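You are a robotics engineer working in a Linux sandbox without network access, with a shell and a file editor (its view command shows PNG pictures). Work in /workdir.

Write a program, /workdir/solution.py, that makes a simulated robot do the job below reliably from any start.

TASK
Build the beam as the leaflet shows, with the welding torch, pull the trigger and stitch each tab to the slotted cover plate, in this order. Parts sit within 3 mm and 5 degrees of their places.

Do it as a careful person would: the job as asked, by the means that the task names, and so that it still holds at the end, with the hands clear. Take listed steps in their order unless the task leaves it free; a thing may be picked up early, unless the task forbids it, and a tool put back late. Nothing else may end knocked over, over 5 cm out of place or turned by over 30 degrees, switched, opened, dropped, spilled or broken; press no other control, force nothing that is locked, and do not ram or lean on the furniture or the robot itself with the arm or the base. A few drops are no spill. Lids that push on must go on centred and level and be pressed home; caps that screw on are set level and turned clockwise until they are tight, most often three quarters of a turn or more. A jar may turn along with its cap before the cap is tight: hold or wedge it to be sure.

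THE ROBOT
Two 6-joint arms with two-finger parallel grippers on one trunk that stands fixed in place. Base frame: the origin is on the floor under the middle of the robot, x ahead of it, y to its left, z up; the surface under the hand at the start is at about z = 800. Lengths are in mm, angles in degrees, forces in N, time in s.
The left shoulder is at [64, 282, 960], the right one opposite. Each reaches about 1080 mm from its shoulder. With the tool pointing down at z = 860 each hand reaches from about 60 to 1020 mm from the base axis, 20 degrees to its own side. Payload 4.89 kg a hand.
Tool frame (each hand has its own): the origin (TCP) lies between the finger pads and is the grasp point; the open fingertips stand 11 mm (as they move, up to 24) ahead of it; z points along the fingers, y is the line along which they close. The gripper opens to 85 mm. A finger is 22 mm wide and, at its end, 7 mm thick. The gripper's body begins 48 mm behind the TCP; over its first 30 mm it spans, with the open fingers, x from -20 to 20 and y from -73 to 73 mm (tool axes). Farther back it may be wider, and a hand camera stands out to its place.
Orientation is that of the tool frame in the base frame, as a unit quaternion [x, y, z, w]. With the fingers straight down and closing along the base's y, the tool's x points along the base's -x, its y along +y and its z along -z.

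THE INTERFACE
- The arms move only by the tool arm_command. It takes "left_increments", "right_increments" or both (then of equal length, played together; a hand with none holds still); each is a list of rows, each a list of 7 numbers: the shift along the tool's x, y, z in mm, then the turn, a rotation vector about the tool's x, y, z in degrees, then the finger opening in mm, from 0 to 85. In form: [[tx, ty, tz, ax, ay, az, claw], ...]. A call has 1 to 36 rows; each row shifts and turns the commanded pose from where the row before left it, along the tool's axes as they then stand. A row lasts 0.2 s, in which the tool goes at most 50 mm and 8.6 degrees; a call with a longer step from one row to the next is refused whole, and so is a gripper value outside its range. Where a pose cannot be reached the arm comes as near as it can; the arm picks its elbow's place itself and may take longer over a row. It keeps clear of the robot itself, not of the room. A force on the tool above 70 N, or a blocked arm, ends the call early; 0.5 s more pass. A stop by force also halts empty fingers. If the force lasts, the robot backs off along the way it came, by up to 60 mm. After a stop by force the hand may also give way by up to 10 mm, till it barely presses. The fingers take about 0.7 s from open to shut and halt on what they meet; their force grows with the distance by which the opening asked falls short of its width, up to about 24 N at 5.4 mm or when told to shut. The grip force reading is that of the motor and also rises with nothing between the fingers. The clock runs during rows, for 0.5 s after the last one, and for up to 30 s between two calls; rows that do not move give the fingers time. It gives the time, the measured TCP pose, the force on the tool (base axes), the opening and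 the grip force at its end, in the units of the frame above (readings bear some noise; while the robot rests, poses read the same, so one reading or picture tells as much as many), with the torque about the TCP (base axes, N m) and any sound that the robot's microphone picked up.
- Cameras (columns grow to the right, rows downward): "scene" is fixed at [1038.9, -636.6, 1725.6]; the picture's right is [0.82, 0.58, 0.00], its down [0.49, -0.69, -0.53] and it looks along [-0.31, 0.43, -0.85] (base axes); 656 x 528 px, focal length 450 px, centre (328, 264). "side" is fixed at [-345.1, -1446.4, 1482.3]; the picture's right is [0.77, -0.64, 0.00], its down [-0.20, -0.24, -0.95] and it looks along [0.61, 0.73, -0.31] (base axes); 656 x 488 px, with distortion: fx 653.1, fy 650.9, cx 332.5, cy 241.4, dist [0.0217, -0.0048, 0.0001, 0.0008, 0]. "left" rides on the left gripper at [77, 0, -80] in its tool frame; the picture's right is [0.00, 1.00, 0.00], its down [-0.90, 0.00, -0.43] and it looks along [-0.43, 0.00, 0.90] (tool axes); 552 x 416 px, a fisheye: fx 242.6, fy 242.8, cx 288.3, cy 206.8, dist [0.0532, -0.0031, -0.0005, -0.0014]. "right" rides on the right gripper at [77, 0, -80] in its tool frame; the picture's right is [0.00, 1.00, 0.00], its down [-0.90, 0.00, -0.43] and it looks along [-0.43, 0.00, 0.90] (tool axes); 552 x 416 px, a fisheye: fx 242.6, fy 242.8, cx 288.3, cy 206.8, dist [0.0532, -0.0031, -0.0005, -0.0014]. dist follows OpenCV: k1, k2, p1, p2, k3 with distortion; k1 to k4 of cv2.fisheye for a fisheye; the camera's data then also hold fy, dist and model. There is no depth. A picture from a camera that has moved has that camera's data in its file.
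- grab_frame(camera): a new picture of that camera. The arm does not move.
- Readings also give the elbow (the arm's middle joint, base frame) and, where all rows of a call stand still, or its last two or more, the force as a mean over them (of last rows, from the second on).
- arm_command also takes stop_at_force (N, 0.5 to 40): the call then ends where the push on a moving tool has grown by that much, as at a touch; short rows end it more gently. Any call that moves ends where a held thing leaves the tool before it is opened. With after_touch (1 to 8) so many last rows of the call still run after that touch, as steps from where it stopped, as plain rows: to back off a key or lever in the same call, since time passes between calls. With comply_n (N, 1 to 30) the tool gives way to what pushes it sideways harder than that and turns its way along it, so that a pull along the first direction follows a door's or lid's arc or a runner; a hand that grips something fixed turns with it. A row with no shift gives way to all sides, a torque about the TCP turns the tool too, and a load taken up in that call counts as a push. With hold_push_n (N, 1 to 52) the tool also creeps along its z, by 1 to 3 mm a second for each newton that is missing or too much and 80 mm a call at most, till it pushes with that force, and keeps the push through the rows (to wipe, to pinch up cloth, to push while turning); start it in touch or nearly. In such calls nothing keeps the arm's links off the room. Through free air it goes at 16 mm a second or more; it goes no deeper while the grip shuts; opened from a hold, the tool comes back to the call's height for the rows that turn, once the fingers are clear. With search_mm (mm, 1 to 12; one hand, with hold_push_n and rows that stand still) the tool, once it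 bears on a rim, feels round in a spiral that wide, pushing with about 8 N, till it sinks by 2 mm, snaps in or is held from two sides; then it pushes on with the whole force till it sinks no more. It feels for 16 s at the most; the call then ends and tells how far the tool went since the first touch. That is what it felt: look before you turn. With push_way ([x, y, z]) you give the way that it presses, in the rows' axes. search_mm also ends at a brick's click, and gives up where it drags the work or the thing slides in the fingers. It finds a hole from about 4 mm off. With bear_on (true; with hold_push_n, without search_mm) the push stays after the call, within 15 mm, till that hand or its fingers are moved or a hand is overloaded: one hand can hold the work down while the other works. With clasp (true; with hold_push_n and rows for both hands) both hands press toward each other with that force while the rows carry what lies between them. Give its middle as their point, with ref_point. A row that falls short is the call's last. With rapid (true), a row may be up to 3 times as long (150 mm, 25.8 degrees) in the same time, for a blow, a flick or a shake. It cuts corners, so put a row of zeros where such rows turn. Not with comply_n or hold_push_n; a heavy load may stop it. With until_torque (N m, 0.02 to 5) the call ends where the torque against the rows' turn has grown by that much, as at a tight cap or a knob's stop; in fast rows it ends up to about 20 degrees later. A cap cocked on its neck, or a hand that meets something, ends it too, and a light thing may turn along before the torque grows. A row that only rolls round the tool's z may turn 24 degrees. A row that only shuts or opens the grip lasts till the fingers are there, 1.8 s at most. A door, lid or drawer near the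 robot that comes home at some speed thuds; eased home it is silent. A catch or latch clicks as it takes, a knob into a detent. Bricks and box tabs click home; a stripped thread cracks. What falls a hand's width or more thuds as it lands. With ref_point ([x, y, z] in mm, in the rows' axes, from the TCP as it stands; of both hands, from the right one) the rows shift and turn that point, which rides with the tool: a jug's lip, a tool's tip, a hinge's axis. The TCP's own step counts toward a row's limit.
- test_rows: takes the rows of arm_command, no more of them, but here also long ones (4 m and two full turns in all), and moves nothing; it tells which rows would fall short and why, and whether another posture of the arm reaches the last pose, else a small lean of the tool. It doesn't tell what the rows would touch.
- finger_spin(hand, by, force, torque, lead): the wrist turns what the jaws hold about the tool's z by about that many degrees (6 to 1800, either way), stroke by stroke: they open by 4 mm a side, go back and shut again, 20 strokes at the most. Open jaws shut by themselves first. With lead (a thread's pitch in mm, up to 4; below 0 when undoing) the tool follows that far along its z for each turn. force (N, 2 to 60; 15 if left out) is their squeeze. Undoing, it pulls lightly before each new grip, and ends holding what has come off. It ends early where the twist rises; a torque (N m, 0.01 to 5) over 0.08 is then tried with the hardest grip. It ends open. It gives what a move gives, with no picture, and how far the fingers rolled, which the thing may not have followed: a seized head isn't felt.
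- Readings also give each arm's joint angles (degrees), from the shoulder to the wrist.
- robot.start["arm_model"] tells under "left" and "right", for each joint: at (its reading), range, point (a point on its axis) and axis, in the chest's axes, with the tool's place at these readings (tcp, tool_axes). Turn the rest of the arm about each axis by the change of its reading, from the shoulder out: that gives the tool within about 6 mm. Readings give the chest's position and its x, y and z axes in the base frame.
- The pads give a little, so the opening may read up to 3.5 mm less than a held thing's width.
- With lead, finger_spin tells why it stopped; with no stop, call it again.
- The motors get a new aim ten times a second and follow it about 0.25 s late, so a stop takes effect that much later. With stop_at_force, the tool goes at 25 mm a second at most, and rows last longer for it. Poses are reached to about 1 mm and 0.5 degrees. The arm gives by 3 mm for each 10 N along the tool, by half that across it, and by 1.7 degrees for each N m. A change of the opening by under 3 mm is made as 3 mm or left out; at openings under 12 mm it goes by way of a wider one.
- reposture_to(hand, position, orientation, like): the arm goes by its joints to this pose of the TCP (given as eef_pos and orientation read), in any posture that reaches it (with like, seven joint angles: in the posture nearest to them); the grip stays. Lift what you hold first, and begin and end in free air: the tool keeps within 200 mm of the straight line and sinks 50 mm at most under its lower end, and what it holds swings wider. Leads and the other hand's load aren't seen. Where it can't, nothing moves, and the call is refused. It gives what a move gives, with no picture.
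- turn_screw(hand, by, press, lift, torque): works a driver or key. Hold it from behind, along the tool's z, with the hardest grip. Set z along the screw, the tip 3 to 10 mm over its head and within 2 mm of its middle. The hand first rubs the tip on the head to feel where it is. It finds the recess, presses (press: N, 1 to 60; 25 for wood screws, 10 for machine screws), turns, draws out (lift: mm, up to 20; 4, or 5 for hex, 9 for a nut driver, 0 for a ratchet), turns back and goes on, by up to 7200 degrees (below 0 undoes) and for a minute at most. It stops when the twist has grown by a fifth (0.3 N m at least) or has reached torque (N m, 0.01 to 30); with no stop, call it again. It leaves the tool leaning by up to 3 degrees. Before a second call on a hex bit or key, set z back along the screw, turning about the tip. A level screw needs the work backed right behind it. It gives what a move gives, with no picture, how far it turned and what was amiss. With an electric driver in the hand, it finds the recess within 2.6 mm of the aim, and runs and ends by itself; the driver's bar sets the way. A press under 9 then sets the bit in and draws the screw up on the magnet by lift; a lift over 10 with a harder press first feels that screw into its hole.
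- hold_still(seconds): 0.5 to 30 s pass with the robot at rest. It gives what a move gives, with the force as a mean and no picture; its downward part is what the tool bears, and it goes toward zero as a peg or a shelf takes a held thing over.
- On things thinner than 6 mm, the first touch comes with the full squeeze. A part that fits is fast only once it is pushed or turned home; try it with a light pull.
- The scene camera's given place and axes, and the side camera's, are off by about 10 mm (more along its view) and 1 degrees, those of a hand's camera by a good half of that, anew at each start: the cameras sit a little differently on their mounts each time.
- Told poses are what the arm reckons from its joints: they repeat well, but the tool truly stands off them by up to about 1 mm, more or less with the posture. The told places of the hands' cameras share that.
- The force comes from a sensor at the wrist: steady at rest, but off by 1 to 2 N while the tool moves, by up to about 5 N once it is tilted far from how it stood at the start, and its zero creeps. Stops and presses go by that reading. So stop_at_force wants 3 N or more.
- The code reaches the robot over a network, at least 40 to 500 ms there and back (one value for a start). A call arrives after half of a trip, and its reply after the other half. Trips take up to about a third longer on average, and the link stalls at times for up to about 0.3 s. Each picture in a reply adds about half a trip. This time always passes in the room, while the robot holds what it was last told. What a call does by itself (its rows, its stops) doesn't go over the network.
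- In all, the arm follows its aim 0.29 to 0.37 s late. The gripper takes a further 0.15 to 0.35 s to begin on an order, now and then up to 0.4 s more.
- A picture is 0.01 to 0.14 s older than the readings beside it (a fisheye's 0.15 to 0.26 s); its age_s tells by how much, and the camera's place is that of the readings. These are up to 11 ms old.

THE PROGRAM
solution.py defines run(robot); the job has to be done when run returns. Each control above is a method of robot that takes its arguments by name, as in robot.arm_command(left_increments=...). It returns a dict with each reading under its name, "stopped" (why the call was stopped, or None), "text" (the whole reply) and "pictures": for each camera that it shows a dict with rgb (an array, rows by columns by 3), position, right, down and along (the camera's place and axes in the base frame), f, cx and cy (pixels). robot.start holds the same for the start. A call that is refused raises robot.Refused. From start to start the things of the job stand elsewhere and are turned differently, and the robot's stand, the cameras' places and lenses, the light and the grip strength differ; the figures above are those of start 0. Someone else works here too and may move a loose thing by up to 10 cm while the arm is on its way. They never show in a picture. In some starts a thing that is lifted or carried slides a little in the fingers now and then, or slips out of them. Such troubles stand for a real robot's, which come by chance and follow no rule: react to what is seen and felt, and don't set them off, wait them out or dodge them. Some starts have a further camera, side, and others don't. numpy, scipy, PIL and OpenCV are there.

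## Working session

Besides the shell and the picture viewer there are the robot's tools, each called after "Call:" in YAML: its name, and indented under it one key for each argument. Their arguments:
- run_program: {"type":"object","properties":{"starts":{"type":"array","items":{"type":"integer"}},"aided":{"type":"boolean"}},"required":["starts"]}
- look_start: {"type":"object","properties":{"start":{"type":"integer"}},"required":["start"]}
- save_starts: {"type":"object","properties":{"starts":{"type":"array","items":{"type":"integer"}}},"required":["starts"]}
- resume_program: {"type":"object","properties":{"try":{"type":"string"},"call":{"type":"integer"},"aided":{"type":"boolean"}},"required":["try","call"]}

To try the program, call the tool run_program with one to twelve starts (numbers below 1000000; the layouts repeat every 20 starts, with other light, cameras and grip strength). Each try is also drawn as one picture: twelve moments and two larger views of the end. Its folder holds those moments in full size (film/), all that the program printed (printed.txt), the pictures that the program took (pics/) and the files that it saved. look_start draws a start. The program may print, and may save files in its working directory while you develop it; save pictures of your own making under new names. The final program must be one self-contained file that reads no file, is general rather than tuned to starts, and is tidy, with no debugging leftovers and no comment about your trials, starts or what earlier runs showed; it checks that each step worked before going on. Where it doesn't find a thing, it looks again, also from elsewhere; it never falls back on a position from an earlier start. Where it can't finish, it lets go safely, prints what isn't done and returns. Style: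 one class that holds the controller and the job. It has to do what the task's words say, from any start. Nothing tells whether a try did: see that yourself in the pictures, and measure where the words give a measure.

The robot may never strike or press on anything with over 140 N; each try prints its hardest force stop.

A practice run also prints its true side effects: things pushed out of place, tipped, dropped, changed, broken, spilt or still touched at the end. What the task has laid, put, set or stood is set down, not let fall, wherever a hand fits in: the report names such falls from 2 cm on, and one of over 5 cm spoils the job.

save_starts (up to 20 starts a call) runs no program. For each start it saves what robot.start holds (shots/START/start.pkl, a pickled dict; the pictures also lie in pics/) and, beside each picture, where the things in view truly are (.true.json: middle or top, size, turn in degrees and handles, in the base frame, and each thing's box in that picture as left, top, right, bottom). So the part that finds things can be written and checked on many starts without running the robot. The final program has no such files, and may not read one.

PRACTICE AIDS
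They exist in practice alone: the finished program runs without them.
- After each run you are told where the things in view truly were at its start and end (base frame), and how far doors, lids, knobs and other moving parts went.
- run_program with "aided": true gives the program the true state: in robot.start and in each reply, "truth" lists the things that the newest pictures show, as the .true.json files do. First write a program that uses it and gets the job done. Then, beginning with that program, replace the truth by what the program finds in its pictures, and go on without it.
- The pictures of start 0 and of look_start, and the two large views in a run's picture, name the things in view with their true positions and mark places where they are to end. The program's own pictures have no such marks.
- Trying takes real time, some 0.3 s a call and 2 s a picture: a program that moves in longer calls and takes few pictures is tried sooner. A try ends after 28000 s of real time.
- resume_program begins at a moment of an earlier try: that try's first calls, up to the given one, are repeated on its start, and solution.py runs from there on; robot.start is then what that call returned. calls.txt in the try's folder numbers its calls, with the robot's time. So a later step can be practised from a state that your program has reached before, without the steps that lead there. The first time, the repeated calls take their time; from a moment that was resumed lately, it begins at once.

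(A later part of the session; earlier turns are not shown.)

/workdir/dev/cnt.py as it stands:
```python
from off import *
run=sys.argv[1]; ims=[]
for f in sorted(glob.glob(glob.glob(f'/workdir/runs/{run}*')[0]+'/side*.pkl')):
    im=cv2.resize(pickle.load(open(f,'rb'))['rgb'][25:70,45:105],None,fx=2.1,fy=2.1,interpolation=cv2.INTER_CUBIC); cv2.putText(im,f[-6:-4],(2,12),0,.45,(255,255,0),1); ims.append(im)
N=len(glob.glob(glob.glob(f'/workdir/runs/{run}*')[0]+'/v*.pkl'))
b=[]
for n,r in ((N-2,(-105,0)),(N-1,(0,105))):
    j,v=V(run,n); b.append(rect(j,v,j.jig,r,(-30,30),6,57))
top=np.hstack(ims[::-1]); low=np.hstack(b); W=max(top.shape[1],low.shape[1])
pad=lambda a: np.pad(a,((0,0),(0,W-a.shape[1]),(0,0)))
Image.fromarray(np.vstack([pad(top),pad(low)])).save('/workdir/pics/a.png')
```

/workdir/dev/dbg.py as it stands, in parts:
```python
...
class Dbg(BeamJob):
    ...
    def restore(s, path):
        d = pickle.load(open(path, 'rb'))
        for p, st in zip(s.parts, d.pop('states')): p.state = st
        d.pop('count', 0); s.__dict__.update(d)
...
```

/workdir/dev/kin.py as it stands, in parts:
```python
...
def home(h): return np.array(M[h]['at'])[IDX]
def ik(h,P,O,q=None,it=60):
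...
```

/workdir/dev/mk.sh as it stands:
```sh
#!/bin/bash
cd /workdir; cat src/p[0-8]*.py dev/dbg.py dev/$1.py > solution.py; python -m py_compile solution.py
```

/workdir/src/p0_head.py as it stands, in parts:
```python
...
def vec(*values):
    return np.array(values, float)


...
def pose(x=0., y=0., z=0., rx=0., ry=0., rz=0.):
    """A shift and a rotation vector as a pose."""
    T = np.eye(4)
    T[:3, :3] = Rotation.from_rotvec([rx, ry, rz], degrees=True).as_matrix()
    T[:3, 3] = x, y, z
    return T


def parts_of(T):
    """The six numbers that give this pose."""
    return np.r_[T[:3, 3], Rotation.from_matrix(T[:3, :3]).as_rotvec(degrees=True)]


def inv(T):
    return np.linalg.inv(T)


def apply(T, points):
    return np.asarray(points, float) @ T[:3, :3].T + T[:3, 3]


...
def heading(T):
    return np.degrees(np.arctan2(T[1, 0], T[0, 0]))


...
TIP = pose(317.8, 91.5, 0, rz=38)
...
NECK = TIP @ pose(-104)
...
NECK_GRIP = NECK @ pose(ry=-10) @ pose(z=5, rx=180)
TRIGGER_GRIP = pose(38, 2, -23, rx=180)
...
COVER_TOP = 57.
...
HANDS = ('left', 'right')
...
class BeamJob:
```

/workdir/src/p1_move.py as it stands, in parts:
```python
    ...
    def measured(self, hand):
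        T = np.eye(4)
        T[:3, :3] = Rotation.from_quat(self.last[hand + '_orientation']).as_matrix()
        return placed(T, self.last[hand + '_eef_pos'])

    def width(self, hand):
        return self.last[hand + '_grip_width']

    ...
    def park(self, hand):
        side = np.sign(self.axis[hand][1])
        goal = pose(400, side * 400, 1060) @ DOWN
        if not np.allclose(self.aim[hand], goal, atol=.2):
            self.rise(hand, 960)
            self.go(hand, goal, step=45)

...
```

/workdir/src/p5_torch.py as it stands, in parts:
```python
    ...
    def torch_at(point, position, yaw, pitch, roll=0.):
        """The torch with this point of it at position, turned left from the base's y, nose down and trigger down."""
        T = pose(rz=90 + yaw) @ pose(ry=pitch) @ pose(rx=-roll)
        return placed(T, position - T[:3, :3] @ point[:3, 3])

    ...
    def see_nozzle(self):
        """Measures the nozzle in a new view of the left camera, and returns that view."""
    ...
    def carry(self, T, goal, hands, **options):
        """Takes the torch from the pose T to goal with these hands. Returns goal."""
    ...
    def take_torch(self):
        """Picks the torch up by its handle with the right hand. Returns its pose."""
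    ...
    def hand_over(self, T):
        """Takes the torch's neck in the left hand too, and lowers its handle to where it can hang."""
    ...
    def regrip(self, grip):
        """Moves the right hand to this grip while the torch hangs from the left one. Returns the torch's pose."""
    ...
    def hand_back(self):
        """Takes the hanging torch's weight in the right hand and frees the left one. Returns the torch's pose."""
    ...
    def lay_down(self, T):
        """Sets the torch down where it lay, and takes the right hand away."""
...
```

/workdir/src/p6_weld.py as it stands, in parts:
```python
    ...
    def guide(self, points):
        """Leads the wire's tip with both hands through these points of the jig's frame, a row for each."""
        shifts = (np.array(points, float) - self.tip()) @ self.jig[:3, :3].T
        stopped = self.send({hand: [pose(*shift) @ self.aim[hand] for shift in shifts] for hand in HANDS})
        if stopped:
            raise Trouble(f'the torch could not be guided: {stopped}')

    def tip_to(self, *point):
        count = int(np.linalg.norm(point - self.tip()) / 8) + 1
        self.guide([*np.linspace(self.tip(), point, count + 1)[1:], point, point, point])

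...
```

Call:
resume_program:
  try: "033_start15"
  call: 366
  aided: true

```text
start 15: the program ran to its end; ended at 878 s after 59 calls; force stops 0; side effects: none; picture: runs/055_start15/film.png
truly, at the start (base frame, mm): long notched rail middle [765.0, 247.0, 829.0], turned 0.0 degrees; long notched rail middle [765.0, 207.0, 829.0], turned 0.0 degrees; short cross rib middle [684.0, 137.0, 831.0], turned -90.0 degrees; short cross rib middle [738.0, 137.0, 831.0], turned -90.0 degrees; short cross rib middle [792.0, 137.0, 831.0], turned -90.0 degrees; short cross rib middle [846.0, 137.0, 831.0], turned -90.0 degrees; slotted cover plate middle [765.0, 41.0, 827.0], turned 0.0 degrees; welding torch middle [895.0, -291.0, 814.0], turned -144.0 degrees; beam jig middle [735.0, -135.0, 813.0], turned -90.0 degrees; steel test coupon middle [700.0, -335.0, 803.0], turned -86.0 degrees; welding magnet middle [705.0, 326.0, 808.0], turned 10.0 degrees; magnetic earth clamp middle [695.0, 465.0, 831.0], turned -90.0 degrees; trigger mode dial middle [880.0, 445.0, 1068.0], turned to 0.0 degrees (shut 0.0, open 70.0); gas nozzle middle [870.0, -117.0, 813.0], turned -144.0 degrees; steel test coupon middle [850.0, -356.0, 803.0], turned -109.0 degrees; beam parts board middle [765.0, 135.0, 812.0], turned -90.0 degrees
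truly, at the end (base frame, mm): long notched rail middle [715.0, -136.0, 832.0], turned -90.0 degrees; long notched rail middle [755.0, -136.0, 832.0], turned -90.0 degrees; short cross rib middle [735.0, -211.0, 834.0], turned 0.0 degrees; short cross rib middle [735.0, -161.0, 834.0], turned 0.0 degrees; short cross rib middle [736.0, -111.0, 834.0], turned 0.0 degrees; short cross rib middle [736.0, -61.0, 834.0], turned 0.0 degrees; slotted cover plate middle [735.0, -136.0, 854.0], turned -90.0 degrees; welding torch middle [793.0, -189.0, 883.0], turned -137.0 degrees; gas nozzle middle [748.0, -23.0, 919.0], turned -137.0 degrees; beam jig middle [735.0, -135.0, 813.0], turned -90.0 degrees; torch trigger middle [818.0, -261.0, 867.0], slid to -0.0 (shut 0.0, open 4.0); beam parts board middle [765.0, 135.0, 812.0], turned -90.0 degrees; leaflet middle [1015.0, 110.0, 933.0], turned -90.0 degrees; steel test coupon middle [700.0, -335.0, 803.0], turned -86.0 degrees; steel test coupon middle [858.0, -358.0, 803.0], turned -119.0 degrees; flat steel plate middle [1021.0, -308.0, 803.0], turned -79.0 degrees
truly, parts that move: trigger mode dial turns from 0 (shut) to 70 (open) degrees: 0 at the start, 0 to 0 on the way, 0 at the end; torch trigger slides from 0 (shut) to 4 (open) mm: -0 at the start, -0 to 4.1 on the way, -0 at the end
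Stitching was broken off: the torch could not be guided: stopped in row 9 (right hand): the held thing left the tool; the commanded pose is now the measured one.
TROUBLE the nozzle is not where the hands should have it
```

```bash
cd /workdir; grep -v " pic " runs/055*/log.txt | cut -c1-200; python dev/cnt.py 055
```

```text
742s SYNC right [ 2.16 -2.01  0.03 -0.23 -0.57  0.35] [ 2.26 -2.11  0.03 -0.23 -0.57  0.35]
742s spot torch 0.94
754s refresh torch [ 1.08 -1.42  1.05] 0.88
785s watch [-3.54 -2.07  1.07 -6.29  0.81  6.16] 0.93
785s    ypr [ 4.44 -4.07  4.02] H [870.55 -80.45 913.04] tip [754.97 228.98 929.21]
794s SYNC left [ 1.37 -2.05 16.88  1.74  1.75  0.77] [ 1.36 -2.07 16.98  1.74  1.75  0.77]
794s watch [-0.11  0.02  0.35  0.09  0.34  0.01] 0.93
794s    ypr [ 4.48 -4.41  3.93] H [870.58 -80.39 912.72] tip [754.79 228.86 930.93]
797s watch [0.92 0.18 0.4  1.17 0.19 0.34] 0.9
797s    ypr [ 4.46 -4.61  2.71] H [870.5  -79.36 912.68] tip [754.72 229.69 933.9 ]
811s wire [ 1.5  -0.65 -1.   -0.11 -1.08 -4.84] 0.92 elev -15.38 [-1.0, -1.0, -6.6] [0.4, -0.3, 0.3] -0.7 18.0 85.2
811s watch [-0.04  0.07 -0.19  1.81 -0.11 -0.06] 0.78
811s    ypr [  6.12 -17.09  -3.48] H [845.22 -70.59 862.82] tip [722.22 220.09 961.51]
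821s wire [ 1.74 -0.78 -0.89  1.72 -0.97 -6.34] 0.93 elev -15.42 [-1.6, -0.9, -6.0] [0.5, -0.9, -0.3] -0.77 18.8 85.2
821s watch [-0.03  0.22 -0.83  2.73 -0.97 -0.12] 0.82
821s    ypr [  4.34 -15.82  -6.54] H [837.95 -72.9  866.09] tip [724.38 222.28 962.73]
835s MOVE None ['heard: click'] ['stitch_tabs', 'regrip', 'grip', 'go']
835s regrip 41.2 15.7 [0.4, 0.2, -0.7]
842s wire [ 1.27 -0.7  -1.1   4.48 -0.64 -0.3 ] 0.96 elev 3.23 [2.7, 0.8, 0.6] [-6.5, -2.3, -10.9] -0.49 16.4 39.6
847s wire [ 1.25 -0.69 -1.21  4.47 -2.17 -0.17] 0.97 elev 19.25 [1.6, 4.3, 3.1] [-7.3, -5.1, -14.2] -0.34 16.4 38.8
847s refresh jig [1.17 0.43 0.11] 0.89
853s wire [ 1.3  -0.62 -0.42  4.46 -3.44  0.19] 0.95 elev 34.38 [-3.1, 8.7, 2.1] [-1.1, -10.6, -13.2] -0.33 16.0 39.2
858s wire [ 1.09 -0.63  0.75  4.45 -9.17  0.31] 0.89 elev 42.92 [-7.1, 10.3, -1.0] [2.3, -12.0, -14.0] -0.21 16.0 40.0
858s wire [ 1.13 -0.63  0.57  4.45 -9.46  0.34] 0.91 elev 42.65 [-7.1, 10.3, -1.0] [2.3, -12.0, -14.0] -0.21 16.0 40.0
858s work [ 0.51 -0.22  0.2 ] 0.92
858s tip [ 92.86  11.74 108.33]
858s   lag [ 1.95 -4.14  0.47] [-3.11  5.8   7.03]
858s   truth ('welding torch', [806.0, -144.0, 1065.0]) ('gas nozzle', [745.0, -51.0, 929.0]) noz err [-0.05 -1.25 -0.67]
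867s wire [  1.18  -0.57   0.68   4.47 -14.27   0.14] 0.95 elev 38.5 [-6.6, 9.5, -1.5] [0.8, -11.7, -10.9] -0.24 16.4 40.4
870s wire [  1.17  -0.68   0.82   4.46 -14.36   0.22] 0.88 elev 38.38 [-5.7, 8.6, 0.0] [0.7, -10.0, -12.2] -0.26 16.4 40.4
877s wire [-1.39 -1.87  7.4   4.76 -4.26 -1.73] 0.3 elev 47.84 [0.2, 0.0, -5.9] [-5.8, -0.7, -0.2] 0.11 15.6 85.2
877s wire [ -8.99   0.3  -11.63  -0.03  16.48   6.44] 0.27 elev 58.54 [0.2, 0.0, -5.9] [-5.8, -0.7, -0.2] 0.11 15.6 85.2
877s wire [-16.06  -3.58  33.54   3.55 -28.2    6.77] 0.45 elev 22.68 [0.2, 0.0, -5.9] [-5.8, -0.7, -0.2] 0.11 15.6 85.2Traceback (most recent call last):
  File "/workdir/dev/cnt.py", line 9, in <module>
    top=np.hstack(ims[::-1]); low=np.hstack(b); W=max(top.shape[1],low.shape[1])
    return _nx.concatenate(arrs, 1, dtype=dtype, casting=casting)
           ~~~~~~~~~~~~~~~^^^^^^^^^^^^^^^^^^^^^^^^^^^^^^^^^^^^^^^
ValueError: need at least one array to concatenate
```

```bash
cd /workdir/dev; cat k5.py | head -40; cat > k8.py <<'E'
from off import *
from kin import ext, ik, home
def path(J,att,tab):
    q={h:None for h in HANDS}
    hang=BeamJob.torch_at(NECK,vec(J[0],J[1]+60,935),12,-17); first=apply(hang,TIP[:3,3]); out={h:[] for h in HANDS}
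    for s in np.linspace(0,1,9):
        T=BeamJob.torch_at(TIP,first+s*(vec(J[0],J[1]+tab,857)-first),*(vec(12,-17,0)+s*(vec(*att)-vec(12,-17,0))))
        for h,g in (('left',NECK_GRIP),('right',TRIGGER_GRIP)):
            G=T@g
            if q[h] is None: q[h]=home(h)+np.array([0,30,-30,0,0,60 if h=='right' else 0])
            q[h],e=ik(h,G[:3,3],G[:3,:3],q[h]); out[h]=(q[h],e)
    return out,T
for att in ((15,55,22),(15,55,10),(15,55,0),(5,55,0),(25,55,0),(15,50,0),(15,60,0),(15,55,-10),(0,55,-10)):
    print(att)
    for J,tab in (((585,-135),-75),((585,-35),75),((735,-135),-75),((685,15),75),((635,-185),-75)):
        o,T=path(J,att,tab)
        print('   ',J,tab,'L',o['left'][0].round(),round(o['left'][1]),'R',o['right'][0].round(),round(o['right'][1]),'elev',np.degrees(np.arcsin(-(T@TIP)[2,0])).round())
E
python k8.py
```

```text
from k3 import *
def g2(F,O):
    P,R=grip(F,O,38,0,1,0); return P+23*R[:,2],R
def n2(F,O,lean):
    P,R=neck(F,O,lean,104,0); return P-5*R[:,2],R
JS=[A(685,-185,0),A(735,-135,0),A(585,-135,0),A(585,-35,0),A(685,15,0)]
for ypr in ((8,44,25),(10,52,15),(20,52,15),(10,55,10),(20,55,10),(30,55,10),(10,56,16),(20,56,16),(20,60,10),(10,60,15)):
    print(ypr,angles(tframe(*ypr))[3],angles(tframe(ypr[0],ypr[1],-5))[3],'H',-tframe(*ypr)@TIP)
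    for lean in (10,):
        w,a,b=check(ypr,lambda F,O:n2(F,O,lean),g2,JS,(-75,103))
        print('  neck',lean,w,a[3:6],b[3:6],a[9:],b[9:])
(15, 55, 22)
    (585, -135) -75 L [ 34.  44.  84. 175.  75.  13.] 0 R [ 12.  19. 102. 159. 137.  58.] 0 elev 51.0
    (585, -35) 75 L [ 12.  27. 113. 181.  60.  -4.] 0 R [ 33.  33.  75. 121. 147.  89.] 0 elev 51.0
    (735, -135) -75 L [ 28.  55. 103. -66.  71.   9.] 505 R [  9.  37.  74. 152. 136.  55.] 0 elev 51.0
    (685, 15) 75 L [  6.  34. 101. 171.  56. -10.] 0 R [ 32.  50.  46. 110. 147.  88.] 0 elev 51.0
    (635, -185) -75 L [ 35.  52.  67. 167.  76.  14.] 0 R [  6.  24.  96. 163. 134.  51.] 0 elev 51.0
(15, 55, 10)
    (585, -135) -75 L [ 31.  46.  79. 165.  63.   7.] 0 R [ 11.  22.  94. 138. 143.  70.] 0 elev 45.0
    (585, -35) 75 L [ 10.  29. 107. 164.  51. -14.] 0 R [ 31.  37.  63.  94. 145. 104.] 0 elev 45.0
    (735, -135) -75 L [ 26.  56. 101. -66.  59.   2.] 526 R [  9.  41.  65. 130. 142.  67.] 0 elev 45.0
    (685, 15) 75 L [  4.  36.  93. 153.  48. -21.] 0 R [ 31.  59.  23.  77. 145. 103.] 0 elev 45.0
    (635, -185) -75 L [ 32.  55.  61. 157.  64.   8.] 0 R [  6.  27.  89. 143. 140.  63.] 0 elev 45.0
(15, 55, 0)
    (585, -135) -75 L [ 29.  49.  73. 154.  53.   0.] 0 R [ 11.  25.  87. 118. 145.  83.] 0 elev 40.0
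    (585, -35) 75 L [  9.  31. 101. 148.  45. -24.] 0 R [ 30.  43.  50.  74. 142. 115.] 0 elev 40.0
    (735, -135) -75 L [ 24.  58.  99. -66.  51.  -5.] 548 R [  9.  45.  54. 108. 145.  79.] 0 elev 40.0
    (685, 15) 75 L [  4.  39.  85. 135.  44. -32.] 0 R [ 29.  82.   2.  35. 143. 113.] 221 elev 40.0
    (635, -185) -75 L [ 31.  58.  53. 145.  54.   2.] 0 R [  6.  30.  81. 124. 144.  74.] 0 elev 40.0
(5, 55, 0)
    (585, -135) -75 L [ 29.  50.  67. 143.  48. -11.] 0 R [  9.  24.  85. 103. 145.  98.] 0 elev 40.0
    (585, -35) 75 L [ 10.  32.  96. 135.  43. -37.] 0 R [ 29.  43.  48.  61. 139. 127.] 0 elev 40.0
    (735, -135) -75 L [ 24.  57. 100. -66.  46. -16.] 572 R [  8.  45.  52.  93. 145.  94.] 0 elev 40.0
    (685, 15) 75 L [  4.  40.  79. 121.  43. -45.] 0 R [ 28. 104.   2. -14. 139. 125.] 491 elev 40.0
    (635, -185) -75 L [ 30.  61.  46. 134.  49. -10.] 0 R [  5.  29.  80. 109. 145.  89.] 0 elev 40.0
(25, 55, 0)
    (585, -135) -75 L [ 30.  47.  77. 163.  60.  11.] 0 R [ 12.  26.  88. 132. 143.  68.] 0 elev 40.0
    (585, -35) 75 L [  9.  30. 105. 160.  48. -12.] 0 R [ 31.  43.  54.  88. 145. 100.] 0 elev 40.0
    (735, -135) -75 L [ 25.  57. 100. -66.  57.   6.] 530 R [ 10.  46.  56. 122. 142.  65.] 0 elev 40.0
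    (685, 15) 75 L [  3.  37.  91. 148.  46. -19.] 0 R [ 30.  79.   2.  55. 145.  99.] 132 elev 40.0
    (635, -185) -75 L [ 31.  56.  59. 154.  60.  12.] 0 R [  7.  31.  82. 137. 141.  61.] 0 elev 40.0
(15, 50, 0)
    (585, -135) -75 L [ 30.  49.  69. 146.  57.  -1.] 0 R [  8.  25.  88. 121. 139.  79.] 0 elev 37.0
    (585, -35) 75 L [ 11.  31.  98. 144.  50. -23.] 0 R [ 28.  41.  56.  82. 138. 109.] 0 elev 37.0
    (735, -135) -75 L [ 25.  54. 104. -66.  55.  -6.] 573 R [  6.  45.  55. 110. 139.  77.] 0 elev 37.0
    (685, 15) 75 L [  5.  39.  83. 132.  49. -31.] 0 R [ 27.  74.   2.  51. 138. 109.] 123 elev 37.0
    (635, -185) -75 L [ 32.  60.  48. 137.  58.   1.] 0 R [  3.  30.  81. 125. 139.  72.] 0 elev 37.0
(15, 60, 0)
    (585, -135) -75 L [ 28.  49.  76. 161.  50.   2.] 0 R [ 13.  25.  86. 114. 150.  87.] 0 elev 43.0
    (585, -35) 75 L [  7.  31. 103. 153.  40. -25.] 0 R [ 32.  46.  43.  63. 146. 121.] 0 elev 43.0
    (735, -135) -75 L [ 23.  61.  94. -66.  47.  -3.] 524 R [ 11.  45.  54. 106. 150.  82.] 0 elev 43.0
    (685, 15) 75 L [  2.  39.  88. 138.  39. -33.] 0 R [ 31.  89.   2.  17. 147. 118.] 334 elev 43.0
    (635, -185) -75 L [ 30.  58.  57. 153.  51.   3.] 0 R [  8.  30.  81. 122. 149.  77.] 0 elev 43.0
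(15, 55, -10)
    (585, -135) -75 L [ 28.  52.  65. 140.  46.  -8.] 0 R [ 10.  29.  78.  97. 145.  95.] 0 elev 36.0
    (585, -35) 75 L [  9.  34.  93. 130.  41. -36.] 0 R [ 28.  50.  36.  55. 138. 123.] 0 elev 36.0
    (735, -135) -75 L [ 24.  59.  98. -66.  44. -14.] 577 R [  8.  51.  41.  84. 145.  92.] 0 elev 36.0
    (685, 15) 75 L [  4.  43.  76. 115.  41. -43.] 0 R [ 28. 112.   2. -66. 140. 130.] 594 elev 36.0
    (635, -185) -75 L [ 29.  63.  43. 131.  46.  -7.] 0 R [  5.  33.  73. 103. 146.  87.] 0 elev 36.0
(0, 55, -10)
    (585, -135) -75 L [ 29.  56.  53. 118.  42. -28.] 0 R [  7.  28.  75.  78. 141. 114.] 0 elev 36.0
    (585, -35) 75 L [ 11.  37.  83. 108.  42. -55.] 0 R [ 26.  49.  36.  43. 131. 137.] 0 elev 36.0
    (735, -135) -75 L [ 24.  55. 103. -66.  40. -33.] 629 R [  6.  52.  35.  63. 142. 113.] 0 elev 36.0
    (685, 15) 75 L [  6.  47.  63.  94.  43. -62.] 0 R [ 25. 112.   2. -66. 132. 141.] 547 elev 36.0
    (635, -185) -75 L [ 30.  72.  23. 104.  42. -26.] 0 R [  2.  33.  69.  82. 143. 108.] 0 elev 36.0
```

```bash
cd /workdir; for r in runs/0{2[0-9],3[4-9],4[0-4]}*; do echo "$r $(grep -o -E 'WELDING = vec\([^)]*\)' $r/solution.py | head -1) $(grep -o -E '^TRIGGER_GRIP = .*' $r/solution.py) $(wc -l < $r/log.txt 2>/dev/null) $(head -c 150 $r/printed.txt | tr '\n' ' ')"; done 2>/dev/null; grep -h -E "BOTH|wire" runs/03[6-9]*/log.txt | cut -c1-170 | head -70
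```

```text
runs/020_start0    pressed ypr,el [ 2.4 -3.9 18.9  8.4] tip [644. -92. 908.] slip [ 0. -1.  0.] seen oro w 35.6 40.0 F [-5.0, 0.9, -10.4] [6.0, -0.1, 1.4] Tq [0.31 0.07 
runs/021_start0    
runs/022_start0    
runs/023_start0    
runs/024_start0    staged [ 5.6 -3.8 -5.2 -6.2] tip [643. -52. 852.] slip [ 2.9  0.3 -0.4] w 44.0 15.7 Fr [-2. -1. 12.] Fl [-2.  1.  1.] Tr [-0.11  0.14  0.04] Tl [ 0.1 
runs/025_start0    staged [ 6.3 -4.3 -3.5 -5.5] tip [640. -54. 849.] slip [ 0.6 -0.2 -0. ] w 40.0 15.1 Fr [-3. -3. 10.] Fl [ 0. -1.  1.] Tr [-0.07 -0.11  0.21] Tl [ 0.06
runs/026_start0    neck [ 2.6 -1.8  0.  -1.4] tip [653. -65. 859.] slip [ 0.  -0.   0.6] w 35.6 15.1 Fr [-2.  1. -9.] Fl [ 2. -1.  1.] Tr [ 0.03 -0.03  0.26] Tl [ 0.05 -
runs/027_start0    neck [ 2.8 -1.7  0.  -1.3] tip [652. -65. 858.] slip [-0.   0.3  0.5] w 35.6 15.1 Fr [-2. -0. -9.] Fl [ 2. -2.  1.] Tr [ 0.1  -0.08  0.29] Tl [ 0.04 -
runs/028_start0    deep 40 21 f0 [-0.4, 0.4, -1.2] [  2.5 -16.   -1.2 -13.3] tip [653. -68. 962.] slip [0.  0.2 0. ] w 42.0 15.1 Fr [ 1. -0. -1.] Fl [-4. -1. -3.] Tr [0.
runs/029_start0    grip [  2.5 -16.2  -0.6 -13.1] in [  0.9   2.3 -23.6] l [231.  28.  -4.] Fr [ 1. -0. -1.] Tr 0.03 w 42.0 13.0 trig 4.0 t 216.0  (-8, 30, 28) [-6.6 26.
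runs/034_start6  TRIGGER_GRIP = pose(38, 2, -23, rx=180) 7 TROUBLE a pose is out of reach 
runs/035_start6  TRIGGER_GRIP = pose(38, 2, -23, rx=180) 20 TROUBLE the torch is not where the hands should have it 
runs/036_start6  TRIGGER_GRIP = pose(38, 2, -23, rx=180) 46 
runs/037_start6  TRIGGER_GRIP = pose(38, 2, -23, rx=180) 44 
runs/038_start6  TRIGGER_GRIP = pose(38, 2, -23, rx=180) 64 
runs/039_start2 WELDING = vec(8, 44, 25) TRIGGER_GRIP = pose(38, 2, -23, rx=180) 66 Stitching was broken off: the beam is not where it was. Stitching was broken off: the nozzle is not where the hands should have it. Stitching was brok
runs/040_start2 WELDING = vec(8, 44, 25) TRIGGER_GRIP = pose(38, 2, -23, rx=180) 86 Stitching was broken off: the torch lays no bead. Traceback (most recent call last):   File "<frozen runpy>", line 203, in _run_module_as_main   File 
runs/041_start2 WELDING = vec(15, 55, 10) TRIGGER_GRIP = pose(38, 2, -23, rx=180) 102 
runs/042_start2 WELDING = vec(15, 55, 22) TRIGGER_GRIP = pose(38, 2, -23, rx=180) 315 Stitching was broken off: the torch lays no bead. Stitching was broken off: the torch lays no bead. Stitching was broken off: the torch lays no bead. 
runs/043_start2 WELDING = vec(15, 55, 22) TRIGGER_GRIP = pose(38, 2, -23, rx=180) 60 58 -2 before [58.52  8.61 62.95] end [57.07 -9.31 58.51] after [56.29 -9.12 61.54] df [-0.2 -0.7 -1.6] [] noz err [ 0.73 -0.75 -0.56] 42 -1 before [42
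runs/044_start2 WELDING = vec(15, 55, 22) TRIGGER_GRIP = pose(38, 2, -23, rx=180) 1 [0.8, 1.0, -6.0] 
568s wire [-0.71  0.83  3.4   0.05 -5.04 -0.17] 0.96 [104.63   4.91   6.78]
573s wire [ 0.11  0.09  0.07 -0.    0.02 -0.37] 0.96 [104.72   5.48   6.75]
577s wire [ 0.   -0.03  0.07 -0.    0.    0.08] 0.96 [104.73   5.37   6.69]
601s wire [-0.06 -0.06  0.46  0.   -0.46 -0.21] 0.94 [104.78   5.79   5.39]
568s wire [-0.41  0.78  3.83  0.01 -4.42 -0.37] 0.93
578s wire [ 0.01  0.11 -0.21 -0.   -0.33 -0.25] 0.94
584s wire [ 0.03 -0.03  0.12 -0.   -0.34  0.14] 0.98
599s wire [ 0.   -0.03  0.23  0.   -0.41 -0.05] 0.93
606s wire [ 0.01  0.02  0.06  0.   -0.16 -0.13] 0.95
618s wire [ 0.05  0.01  0.13 -0.   -0.3  -0.07] 0.99
623s wire [ 0.03 -0.02  0.22  0.    0.25  0.07] 0.96
634s wire [-0.06 -0.01  0.06  0.   -0.75 -0.08] 0.95
638s wire [-0.01 -0.   -0.04 -0.   -0.01  0.05] 0.94
505s wire [-0.03 -0.58  6.39  0.01  0.66 -0.6 ] 0.94 elev 4.8 [0.7, 2.5, 1.7] [0.0, -2.5, -11.6] 40.0
509s wire [ 0.02  0.06  0.03  0.01 -2.02 -0.33] 0.9 elev 17.9 [-2.0, 4.4, 3.4] [2.4, -6.3, -13.3] 39.2
514s wire [ 0.02  0.01  0.42 -0.   -0.78  0.08] 0.95 elev 32.19 [-3.2, 8.6, 2.3] [4.7, -9.6, -14.5] 39.2
518s wire [ 0.15 -0.03  0.94 -0.   -3.17  0.42] 0.93 elev 42.18 [-5.7, 9.4, 2.4] [7.3, -11.0, -13.1] 39.2
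518s wire [-0.03 -0.   -0.24  0.   -0.28  0.01] 0.92 elev 41.91 [-5.7, 9.4, 2.4] [7.3, -11.0, -13.1] 39.2
528s wire [ 0.24  0.11 -0.07  0.    0.08  0.28] 0.9 elev 41.82 [-6.7, 9.5, 2.8] [8.7, -9.4, -13.5] 39.2
568s wire [-0.21 -0.01 -0.44 -0.   -0.23 -0.3 ] 0.88 elev 2.3 [0.3, 0.1, 2.8] [0.6, -0.4, -13.1] 40.7
572s wire [-0.12 -0.03  0.24  0.   -2.29 -0.15] 0.95 elev 15.87 [-0.6, 2.8, 5.1] [1.5, -3.3, -15.4] 39.6
576s wire [ 0.68 -0.35  5.94 -0.   -4.06  0.06] 0.9 elev 27.02 [-3.0, 3.5, 5.9] [3.5, -4.0, -16.7] 41.0
580s wire [-4.28 -0.09  5.56  0.02 -0.6   2.89] 0.31 elev 39.66 [-3.8, 6.2, 5.1] [5.9, -7.6, -16.9] 38.9
```

```bash
cd /workdir; cat runs/029_start0/printed.txt | cut -c1-260; echo; cat runs/030*/printed.txt | cut -c1-260 | head -20;  echo; grep -h -E "wire|regrip " runs/041*/log.txt | grep -v pic | cut -c1-170 | head -24
```

```text
grip [  2.5 -16.2  -0.6 -13.1] in [  0.9   2.3 -23.6] l [231.  28.  -4.] Fr [ 1. -0. -1.] Tr 0.03 w 42.0 13.0 trig 4.0 t 216.0 
(-8, 30, 28) [-6.6 26.6 26.1 36.5] in [  1.5   2.2 -21.4] l [230.  27.  -5.] Fr [  4.  -2. -20.] Tr 0.12 w 40.0 19.0 trig 4.0 t 226.1 
    [-6.7 26.8 25.9 36.5] in [  1.4   1.9 -20.1] l [230.  27.  -5.] Fr [  1.  -5. -18.] Tr 0.27 w 39.5 20.1 trig 4.0 t 243.6 
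    [-6.6 26.7 25.4 36.1] in [  1.1   1.7 -19.6] l [230.  27.  -5.] Fr [ -1.  -5. -18.] Tr 0.29 w 39.2 20.0 trig 4.0 t 263.2 
    [-6.5 26.1 25.8 35.9] in [  1.3   1.8 -19.6] l [229.  26.  -6.] Fr [ -4.  -6. -17.] Tr 0.32 w 39.2 19.8 trig 4.0 t 283.1 
back [  2.8 -17.7   0.  -13.9] in [  0.9   1.9 -20.7] l [230.  27.  -6.] Fr [-3.  2. -1.] Tr -0.03 w 42.0 16.7 trig 4.0 t 296.8 
grip [  3.  -17.7  -0.6 -14.2] in [ -0.4   2.5 -24.8] l [230.  27.  -6.] Fr [ 0. -1. -0.] Tr 0.03 w 41.7 12.2 trig 4.0 t 305.4 
(-12, 20, 45) [-11.2  17.2  38.9  37.1] in [ -0.4   1.7 -20.8] l [229.  26.  -7.] Fr [ -2.  -1. -18.] Tr 0.08 w 39.2 19.0 trig 4.0 t 316.7 
    [-11.5  17.6  38.6  37.2] in [ -0.4   1.7 -20.6] l [229.  26.  -6.] Fr [ -4.  -3. -19.] Tr 0.06 w 39.2 19.2 trig 4.0 t 334.2 
    [-11.8  17.4  38.5  37. ] in [ -0.6   1.6 -20.4] l [229.  25.  -8.] Fr [ -4.  -3. -19.] Tr 0.08 w 38.9 20.3 trig 4.0 t 353.7 
    [-12.1  17.9  37.8  37. ] in [ -0.5   1.2 -19.9] l [228.  25.  -8.] Fr [ -5.  -4. -19.] Tr 0.24 w 38.9 19.2 trig 4.0 t 373.4 
back [  2.7 -17.1  -6.  -17. ] in [ -0.9   1.7 -22.3] l [229.  25.  -7.] Fr [-10.  -1.  -3.] Tr 0.05 w 41.2 12.8 trig 4.0 t 387.3 
grip [  2.8 -17.7  -5.3 -17.1] in [ -4.8   2.2 -25.1] l [229.  25.  -7.] Fr [ 0. -1. -0.] Tr 0.17 w 41.7 12.6 trig 4.0 t 396.2 
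(-3, 42, 18) [-2.7 40.6 18.2 41.2] in [ -4.1   1.7 -23. ] l [228.  25.  -9.] Fr [  1.  -1. -19.] Tr 0.19 w 40.3 15.9 trig 4.0 t 407.1 
    [-3.  41.2 18.4 41.7] in [ -3.9   1.7 -22.5] l [227.  25.  -8.] Fr [  1.  -5. -17.] Tr 0.43 w 40.3 17.7 trig 4.0 t 424.6 
    [-3.3 41.2 19.2 42.2] in [ -3.8   2.2 -21.9] l [227.  25.  -9.] Fr [  1.  -5. -17.] Tr 0.31 w 40.0 18.9 trig 4.0 t 444.2 
    [-3.4 41.4 18.3 41.8] in [ -4.    1.9 -20.8] l [227.  25.  -9.] Fr [  1.  -5. -18.] Tr 0.33 w 39.5 20.3 trig 4.0 t 463.8 
back [  2.3 -17.7  -1.2 -14.6] in [ -4.5   2.5 -23.1] l [228.  26.  -9.] Fr [-8. -1. -2.] Tr 0.27 w 42.0 13.5 trig 4.0 t 478.0 
grip [  2.2 -18.   -1.8 -15.2] in [ -8.4   2.2 -24.8] l [228.  25.  -9.] Fr [-1. -1. -1.] Tr 0.13 w 41.7 12.5 trig 4.0 t 485.9 
(-14, 12, 58) [-14.1  11.5  52.5  39.5] in [ -8.3   1.4 -20.7] l [227.  24. -11.] Fr [  2.   5. -20.] Tr 0.0 w 39.5 20.2 trig 4.1 t 496.5 
    [-14.   11.7  50.3  38.6] in [ -8.1   1.8 -18.6] l [227.  24. -11.] Fr [  2.   2. -19.] Tr 0.07 w 39.5 21.7 trig 4.1 t 514.1 
    [-13.4  11.2  49.9  37.9] in [ -8.3   1.9 -17. ] l [227.  23. -11.] Fr [  2.   2. -19.] Tr 0.09 w 39.2 23.4 trig 4.1 t 533.6 
    [-11.4   9.3  46.4  34.6] in [ -7.7   1.6 -13.7] l [225.  21. -17.] Fr [ -1.  -0. -18.] Tr 0.11 w 39.5 23.4 trig 4.1 t 553.2 
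back [  1.6 -19.6  -9.1 -20.8] in [-6.9  1.8 -7.5] l [223.  22. -18.] Fr [10.  3.  6.] Tr 0.11 w 39.5 23.5 trig 4.1 t 567.5 

0 end [-0.1 -0.1  7.6] [-0.2, -1.8, -1.9]
2 carry in hand [-1.4  0.  -1.6] tilt 0 w 4.2 21.3 [586.0, -159.0, 887.0] []
ff [21.4, 22.2, 21.4, 21.8, 21.4, 21.9, 24.3] torch [ 160. -156.  814.]
0 end [ 0.3 -0.6  9. ] [-0.5, -2.4, -0.5]
STOP stopped in row 4 (left hand): the held thing left the tool; the commanded pose is now the measured one
2 lift in hand [-0.5  0.  54.2] tilt 0 w 0.0 19.3 [522.0, 134.0, 831.0] ['stopped in row 4 (left hand): the held thing left the tool; the commanded pose is now the measured one']
2 carry in hand [  7.8 345.1  55.2] tilt 0 w 0.0 19.4 [576.0, 135.0, 831.0] []
lost
STOP stopped in row 4 (left hand): the held thing left the tool; the commanded pose is now the measured one
0 lift in hand [ 1.2 -0.6 54.8] tilt 0 w 0.0 22.4 [614.0, 207.0, 829.0] ['stopped in row 4 (left hand): the held thing left the tool; the commanded pose is now the measured one']
0 carry in hand [342.    8.3  55.5] tilt 0 w 0.0 22.0 [614.0, 207.0, 829.0] []
lost
0 end [-0.3 -1.2  8.9] [-0.3, -3.5, -1.1]
1 end [ 0.  -0.1 14.3] [0.3, -0.4, -3.1]
3 carry in hand [-1.9  0.4 -1.1] tilt 0 w 4.1 25.1 [687.0, -59.0, 886.0] []
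4 carry in hand [-2.2  0.5 -0.6] tilt 0 w 4.1 25.5 [688.0, -9.0, 886.0] []
5 carry in hand [-2.1  0.5 -0.7] tilt 0 w 4.1 26.1 [688.0, 42.0, 886.0] []
5 end [ 0.5  0.3 21.1] [-0.2, -1.0, 1.2]
6 carry in hand [ 2.5  0.3 -1. ] tilt 0 w 49.7 28.4 [687.0, -31.0, 899.0] []
6 end [ 1.6 -1.3 12.4] [0.1, -1.3, -2.9]

492s wire [ 1.31 -0.69  0.07 -0.02  0.66 -4.2 ] 0.98 elev -13.49 [2.2, -1.6, -0.4] [1.0, -0.5, -1.0] -0.58 18.0 85.3
499s wire [ 1.34 -0.68 -0.19 -3.09  0.57 -4.83] 0.96 elev -13.8 [2.0, -1.5, -0.6] [1.2, -1.3, -1.1] -0.59 18.0 85.3
513s regrip 40.3 16.0 [1.5, -0.9, -1.2]
518s wire [ 0.64 -0.42 -0.73 -0.58 -2.3   0.01] 0.86 elev -0.28 [0.9, 4.3, 1.7] [-1.6, -5.6, -12.3] -0.52 15.8 40.0
523s wire [ 0.62 -0.58 -0.75 -0.58 -3.78  0.04] 0.9 elev 13.96 [-1.7, 7.3, 2.8] [1.2, -8.4, -13.9] -0.62 15.8 40.0
528s wire [ 0.81 -0.63 -0.02 -0.59 -3.72  0.3 ] 0.93 elev 28.95 [-5.6, 12.9, 0.3] [7.1, -14.0, -11.0] -0.57 15.8 40.3
532s wire [ 0.76 -0.62  0.04 -0.59 -5.23  0.35] 0.96 elev 40.61 [-6.2, 13.5, -1.7] [9.1, -14.6, -9.2] -0.5 15.8 40.3
532s wire [ 0.8  -0.63  0.17 -0.59 -5.01  0.4 ] 0.93 elev 40.77 [-6.2, 13.5, -1.7] [9.1, -14.6, -9.2] -0.5 15.8 40.3
537s wire [ 0.82 -0.57 -0.19 -0.59 -5.46  0.35] 0.96 elev 40.49 [-5.7, 13.7, -2.2] [8.9, -14.6, -7.1] -0.59 15.8 40.3
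550s wire [ 0.87 -0.66  0.28 -0.55 -9.76 -0.24] 0.92 elev 37.0 [-5.8, 12.2, -3.1] [8.7, -14.8, -8.0] -0.6 16.6 40.3
557s wire [ 1.02 -0.58  0.49 -0.55 -9.54 -0.3 ] 0.94 elev 37.25 [-6.5, 12.1, -1.8] [9.0, -12.9, -8.3] -0.57 15.8 40.3
571s wire [  1.24  -0.65   0.69  -0.52 -10.68  -0.66] 0.93 elev 36.51 [-7.2, 13.0, -3.1] [10.4, -14.5, -8.2] -0.61 16.6 40.0
577s wire [  1.45  -0.61   0.58  -0.55 -10.66  -0.35] 0.93 elev 36.27 [-7.2, 12.9, -2.6] [10.5, -14.0, -7.3] -0.62 16.6 40.0
590s wire [  1.65  -0.66   1.19  -0.52 -11.33  -0.73] 0.92 elev 35.89 [-7.1, 13.3, -3.8] [10.7, -14.5, -7.0] -0.68 16.6 40.0
596s wire [  1.88  -0.57   1.03  -0.52 -11.46  -0.7 ] 0.9 elev 35.72 [-8.2, 13.0, -4.3] [12.7, -13.2, -5.5] -0.65 16.6 40.0
610s wire [  2.48  -0.61   1.94  -0.5  -11.87  -0.97] 0.91 elev 35.55 [-7.9, 12.2, -3.9] [11.3, -13.4, -7.7] -0.7 16.6 40.0
626s wire [ 2.67 -0.95  1.67  0.12  0.87 -4.85] 0.96 elev -13.62 [1.8, -0.8, -3.9] [1.3, -0.2, -1.4] -0.54 18.0 85.3
637s wire [ 2.66 -0.95  1.76 -3.12  1.18 -5.06] 0.96 elev -13.46 [1.9, -0.7, -4.6] [2.1, -0.4, -2.2] -0.51 18.4 85.0
649s regrip 35.6 23.8 [1.5, -0.8, -2.3]
```

```bash
cd /workdir/dev; cat > k8.py <<'E'
from off import *
from kin import ext, ik, home
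def path(J,att,tab):
    q={h:None for h in HANDS}
    hang=BeamJob.torch_at(NECK,vec(J[0]-30,J[1]+200,935),12,-17); first=apply(hang,TIP[:3,3]); out={h:[] for h in HANDS}
    for s in np.linspace(0,1,9):
        T=BeamJob.torch_at(TIP,first+s*(vec(J[0],J[1]+tab,857)-first),*(vec(12,-17,0)+s*(vec(*att)-vec(12,-17,0))))
        for h,g in (('left',NECK_GRIP),('right',TRIGGER_GRIP)):
            G=T@g
            if q[h] is None: q[h]=home(h)+np.array([0,30,-30,0,0,60 if h=='right' else 0])
            q[h],e=ik(h,G[:3,3],G[:3,:3],q[h]); out[h]=(q[h],e)
    return out,T
for att in eval(sys.argv[1]):
    print(att, 'elev',np.degrees(np.arcsin(-(BeamJob.torch_at(TIP,vec(0,0,0),*att)@TIP)[2,0])).round(), 'H', BeamJob.torch_at(TIP,vec(0,0,0),*att)[:3,3].round())
    for J,tab in (((585,-135),-75),((585,-35),103),((735,-135),103),((735,-135),-75),((685,15),103),((685,-185),-75)):
        o,T=path(J,att,tab)
        print('   ',J,tab,'L',o['left'][0].round(),round(o['left'][1]),'R',o['right'][0].round(),round(o['right'][1]))
E
python k8.py "((0,55,22),(0,42,25),(0,42,32),(-8,35,35),(5,35,35),(0,25,50),(-8,30,45))"
```

```text
(0, 55, 22) elev 51.0 H [  85. -154.  280.]
    (585, -135) -75 L [ 32.  45.  80. 168.  63.   0.] 0 R [ 11.  17. 101. 140. 145.  78.] 0
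    (585, -35) 103 L [  8.  26. 111. 166.  49. -24.] 0 R [ 34.  35.  64.  87. 147. 120.] 0
    (735, -135) 103 L [ 14.  46.  76. 155.  52. -17.] 0 R [ 22.  44.  53. 104. 148.  97.] 0
    (735, -135) -75 L [ 27.  60.  50. 150.  60.  -5.] 0 R [  9.  35.  74. 134. 144.  74.] 0
    (685, 15) 103 L [  2.  33.  97. 155.  46. -31.] 0 R [ 33.  55.  29.  73. 147. 118.] 0
    (685, -185) -75 L [ 31.  59.  52. 153.  63.  -0.] 0 R [  5.  28.  87. 144. 142.  69.] 0
(0, 42, 25) elev 46.0 H [  83. -210.  241.]
    (585, -135) -75 L [ 37.  46.  73. 155.  77.  -2.] 0 R [  3.  14. 108. 151. 129.  72.] 0
    (585, -35) 103 L [ 14.  25. 108. 162.  64. -22.] 0 R [ 29.  27.  82. 116. 137. 106.] 0
    (735, -135) 103 L [ 19.  46.  72. 149.  67. -18.] 0 R [ 17.  38.  68. 125. 135.  89.] 0
    (735, -135) -75 L [ 31.  62.  41. 138.  73.  -7.] 0 R [  2.  32.  81. 144. 129.  72.] 0
    (685, 15) 103 L [  8.  32.  95. 153.  61. -29.] 0 R [ 29.  42.  57. 106. 137. 106.] 0
    (685, -185) -75 L [ 35.  62.  42. 139.  76.  -3.] 0 R [ -2.  25.  93. 151. 126.  67.] 0
(0, 42, 32) elev 50.0 H [  78. -204.  249.]
    (585, -135) -75 L [ 38.  45.  77. 162.  83.   1.] 0 R [  3.  12. 112. 163. 126.  67.] 0
    (585, -35) 103 L [ 15.  24. 112. 172.  69. -18.] 0 R [ 30.  25.  88. 128. 139. 100.] 0
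    (735, -135) 103 L [ 20.  44.  77. 158.  71. -14.] 0 R [ 17.  36.  74. 138. 134.  83.] 0
    (735, -135) -75 L [ 32.  59.  48. 147.  79.  -4.] 0 R [  2.  30.  87. 155. 126.  67.] 0
    (685, 15) 103 L [  8.  31. 100. 164.  65. -24.] 0 R [ 30.  40.  64. 120. 139. 100.] 0
    (685, -185) -75 L [ 37.  59.  48. 148.  82.  -0.] 0 R [ -3.  23.  97. 162. 123.  62.] 0
(-8, 35, 35) elev 48.0 H [  42. -238.  225.]
    (585, -135) -75 L [ 40.  46.  73. 157.  86.  -7.] 0 R [ -2.   9. 118. 164. 122.  74.] 0
    (585, -35) 103 L [ 18.  24. 110. 169.  73. -25.] 0 R [ 28.  20.  97. 132. 136. 108.] 0
    (735, -135) 103 L [ 22.  44.  75. 155.  75. -22.] 0 R [ 15.  31.  83. 142. 131.  91.] 0
    (735, -135) -75 L [ 34.  61.  44. 142.  82. -12.] 0 R [ -1.  26.  94. 157. 122.  74.] 0
    (685, 15) 103 L [ 11.  31.  99. 162.  69. -32.] 0 R [ 28.  34.  75. 125. 136. 108.] 0
    (685, -185) -75 L [ 38.  61.  43. 142.  85.  -8.] 0 R [ -6.  20. 104. 164. 119.  69.] 0
(5, 35, 35) elev 48.0 H [  95. -223.  225.]
    (585, -135) -75 L [ 42.  46.  72. 156.  95.   5.] 0 R [ -3.  12. 115. 171. 113.  62.] 0
    (585, -35) 103 L [ 20.  25. 110. 172.  82. -13.] 0 R [ 26.  24.  95. 147. 130.  89.] 0
    (735, -135) 103 L [ 23.  45.  75. 157.  84. -10.] 0 R [ 13.  35.  79. 151. 123.  76.] 0
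    (735, -135) -75 L [ 35.  61.  43. 142.  91.  -1.] 0 R [ -2.  30.  89. 162. 113.  62.] 0
    (685, 15) 103 L [ 12.  31.  99. 166.  77. -19.] 0 R [ 26.  38.  73. 139. 130.  89.] 0
    (685, -185) -75 L [ 40.  62.  42. 141.  94.   3.] 0 R [ -7.  23. 100. 168. 110.  58.] 0
(0, 25, 50) elev 50.0 H [  59. -258.  198.]
    (585, -135) -75 L [ 48.  49.  70. 159. 113.   1.] 0 R [-13.  10. 128. 193.  96.  63.] 0
    (585, -35) 103 L [ 28.  27. 112. 184.  99. -14.] 0 R [ 23.  21. 112. 178. 123.  87.] 0
    (735, -135) 103 L [ 29.  46.  78. 168. 100. -13.] 0 R [  9.  31.  97. 178. 113.  76.] 0
    (735, -135) -75 L [ 40.  63.  43. 148. 108.  -5.] 0 R [ -9.  27. 103. 184.  98.  65.] 0
    (685, 15) 103 L [ 19.  32. 103. 181.  93. -21.] 0 R [ 24.  33.  92. 170. 124.  87.] 0
    (685, -185) -75 L [ 45.  65.  40. 145. 111.  -1.] 0 R [-16.  22. 112. 188.  93.  61.] 0
(-8, 30, 45) elev 50.0 H [  30. -250.  215.]
    (585, -135) -75 L [ 44.  46.  75. 163.  99.  -5.] 0 R [ -6.   7. 126. 182. 112.  69.] 0
    (585, -35) 103 L [ 23.  25. 114. 181.  84. -21.] 0 R [ 28.  19. 107. 157. 134. 100.] 0
    (735, -135) 103 L [ 25.  44.  80. 166.  86. -19.] 0 R [ 13.  29.  94. 164. 126.  85.] 0
    (735, -135) -75 L [ 37.  60.  48. 150.  94. -11.] 0 R [ -4.  25. 102. 175. 113.  70.] 0
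    (685, 15) 103 L [ 14.  30. 104. 175.  78. -28.] 0 R [ 27.  31.  87. 150. 134. 100.] 0
    (685, -185) -75 L [ 42.  61.  46. 149.  97.  -7.] 0 R [-10.  19. 112. 180. 109.  66.] 0
```

```bash
cd /workdir; cat > dev/r11.py <<'E'
class X(Dbg):
    def stitch_tabs(self, att):
        T = self.regrip(TRIGGER_GRIP)
        untwisted = self.aim['left'] @ inv(NECK_GRIP)
        T = self.carry(T, pose(*apply(T, NECK[:3, 3]) - apply(untwisted, NECK[:3, 3])) @ untwisted, ['right'])
        held, path = inv(self.aim['left']) @ T, [T]
        first, hanging = apply(T, TIP[:3, 3]), vec(heading(T) - 90, -np.degrees(np.arcsin(T[2, 0])), 0)
        def see(tag):
            self.both = 1; v = self.see_nozzle(); self.both = 0
            G = self.measured('left') @ self.in_left; a, b, n = G[:3, :3].T
            print(att, tag, 'ypr', vec(heading(G) - 90, -np.degrees(np.arcsin(a[2])), np.degrees(np.arctan2(-b[2], n[2]))).round(1), 'el %.0f' % np.degrees(np.arcsin(-(G @ TIP)[2, 0])),
                  'L', parts_of(inv(inv(NECK_GRIP) @ NECK) @ self.in_left @ NECK)[[0, 2, 4]].round(1), 'R', parts_of(TRIGGER_GRIP @ inv(self.measured('right')) @ G)[[0, 2, 3]].round(1),
                  'w', self.width('right'), 'F', (self.last['left_force'] @ G[:3, :3]).round(), (self.last['right_force'] @ G[:3, :3]).round())
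        try:
            for stage in (.25, .5, .75, 1):
                tip = first + stage * (apply(self.jig, vec(75, 0, COVER_TOP + 38)) - first)
                goal = self.torch_at(TIP, tip, *(hanging + stage * (vec(*att) - hanging)))
                path.append(self.carry(path[-1], goal, HANDS, rest=3))
                if stage == .75: self.see_nozzle()
            see('up')
            up = vec(0, 0, 1)
            self.k = getattr(self, 'k', 0) + 1
            for x in (-90 + 3 * self.k, 90 - 3 * self.k):
                s = vec(x, 17, COVER_TOP)
                self.tip_to(*s + 20 * up); self.tip_to(*s + 7 * up); self.see_nozzle()
                self.guide([s + 3 * up, s, s - 2.5 * up, s - 2.5 * up, *np.linspace(s, s - (0, 3, 0), 20) + 1.2 * up, s + 8 * up, s + 16 * up])
                self.tip_to(*s + 20 * up)
            see('after')
        finally:
            if min(self.width(hand) for hand in HANDS) > 10:
                T = self.aim['left'] @ held
                for goal in [pose(z=20) @ T, *path[:-1][::-1]]:
                    T = self.carry(T, goal, HANDS)
def run(robot):
    j = X(robot)
    J = np.array([t for t in robot.grab_frame(camera='scene')['truth'] if t['name'] in ('welding torch',)][0]['centre'])
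    j.restore({(745, -191): '/workdir/runs/033_start6/built.pkl', (745, -291): '/workdir/runs/033_start2/built.pkl', (895, -291): '/workdir/runs/033_start15/built.pkl'}[tuple(J[:2].round().astype(int))])
    try:
        j.park('left'); T = j.take_torch()
        for pair in ATTS:
            j.hand_over(T)
            for att in pair:
                try: j.stitch_tabs(att)
                except Trouble as e: print(att, 'TROUBLE', e)
            T = j.hand_back()
        j.lay_down(T)
    except Trouble as e:
        print('TROUBLE', e)
ATTS = [((0, 42, 25), (-8, 35, 35)), ((-8, 45, 20), (10, 42, 25)), ((0, 30, 45), (0, 55, 15))]
E
dev/mk.sh r11
```

```text
(no output)
```

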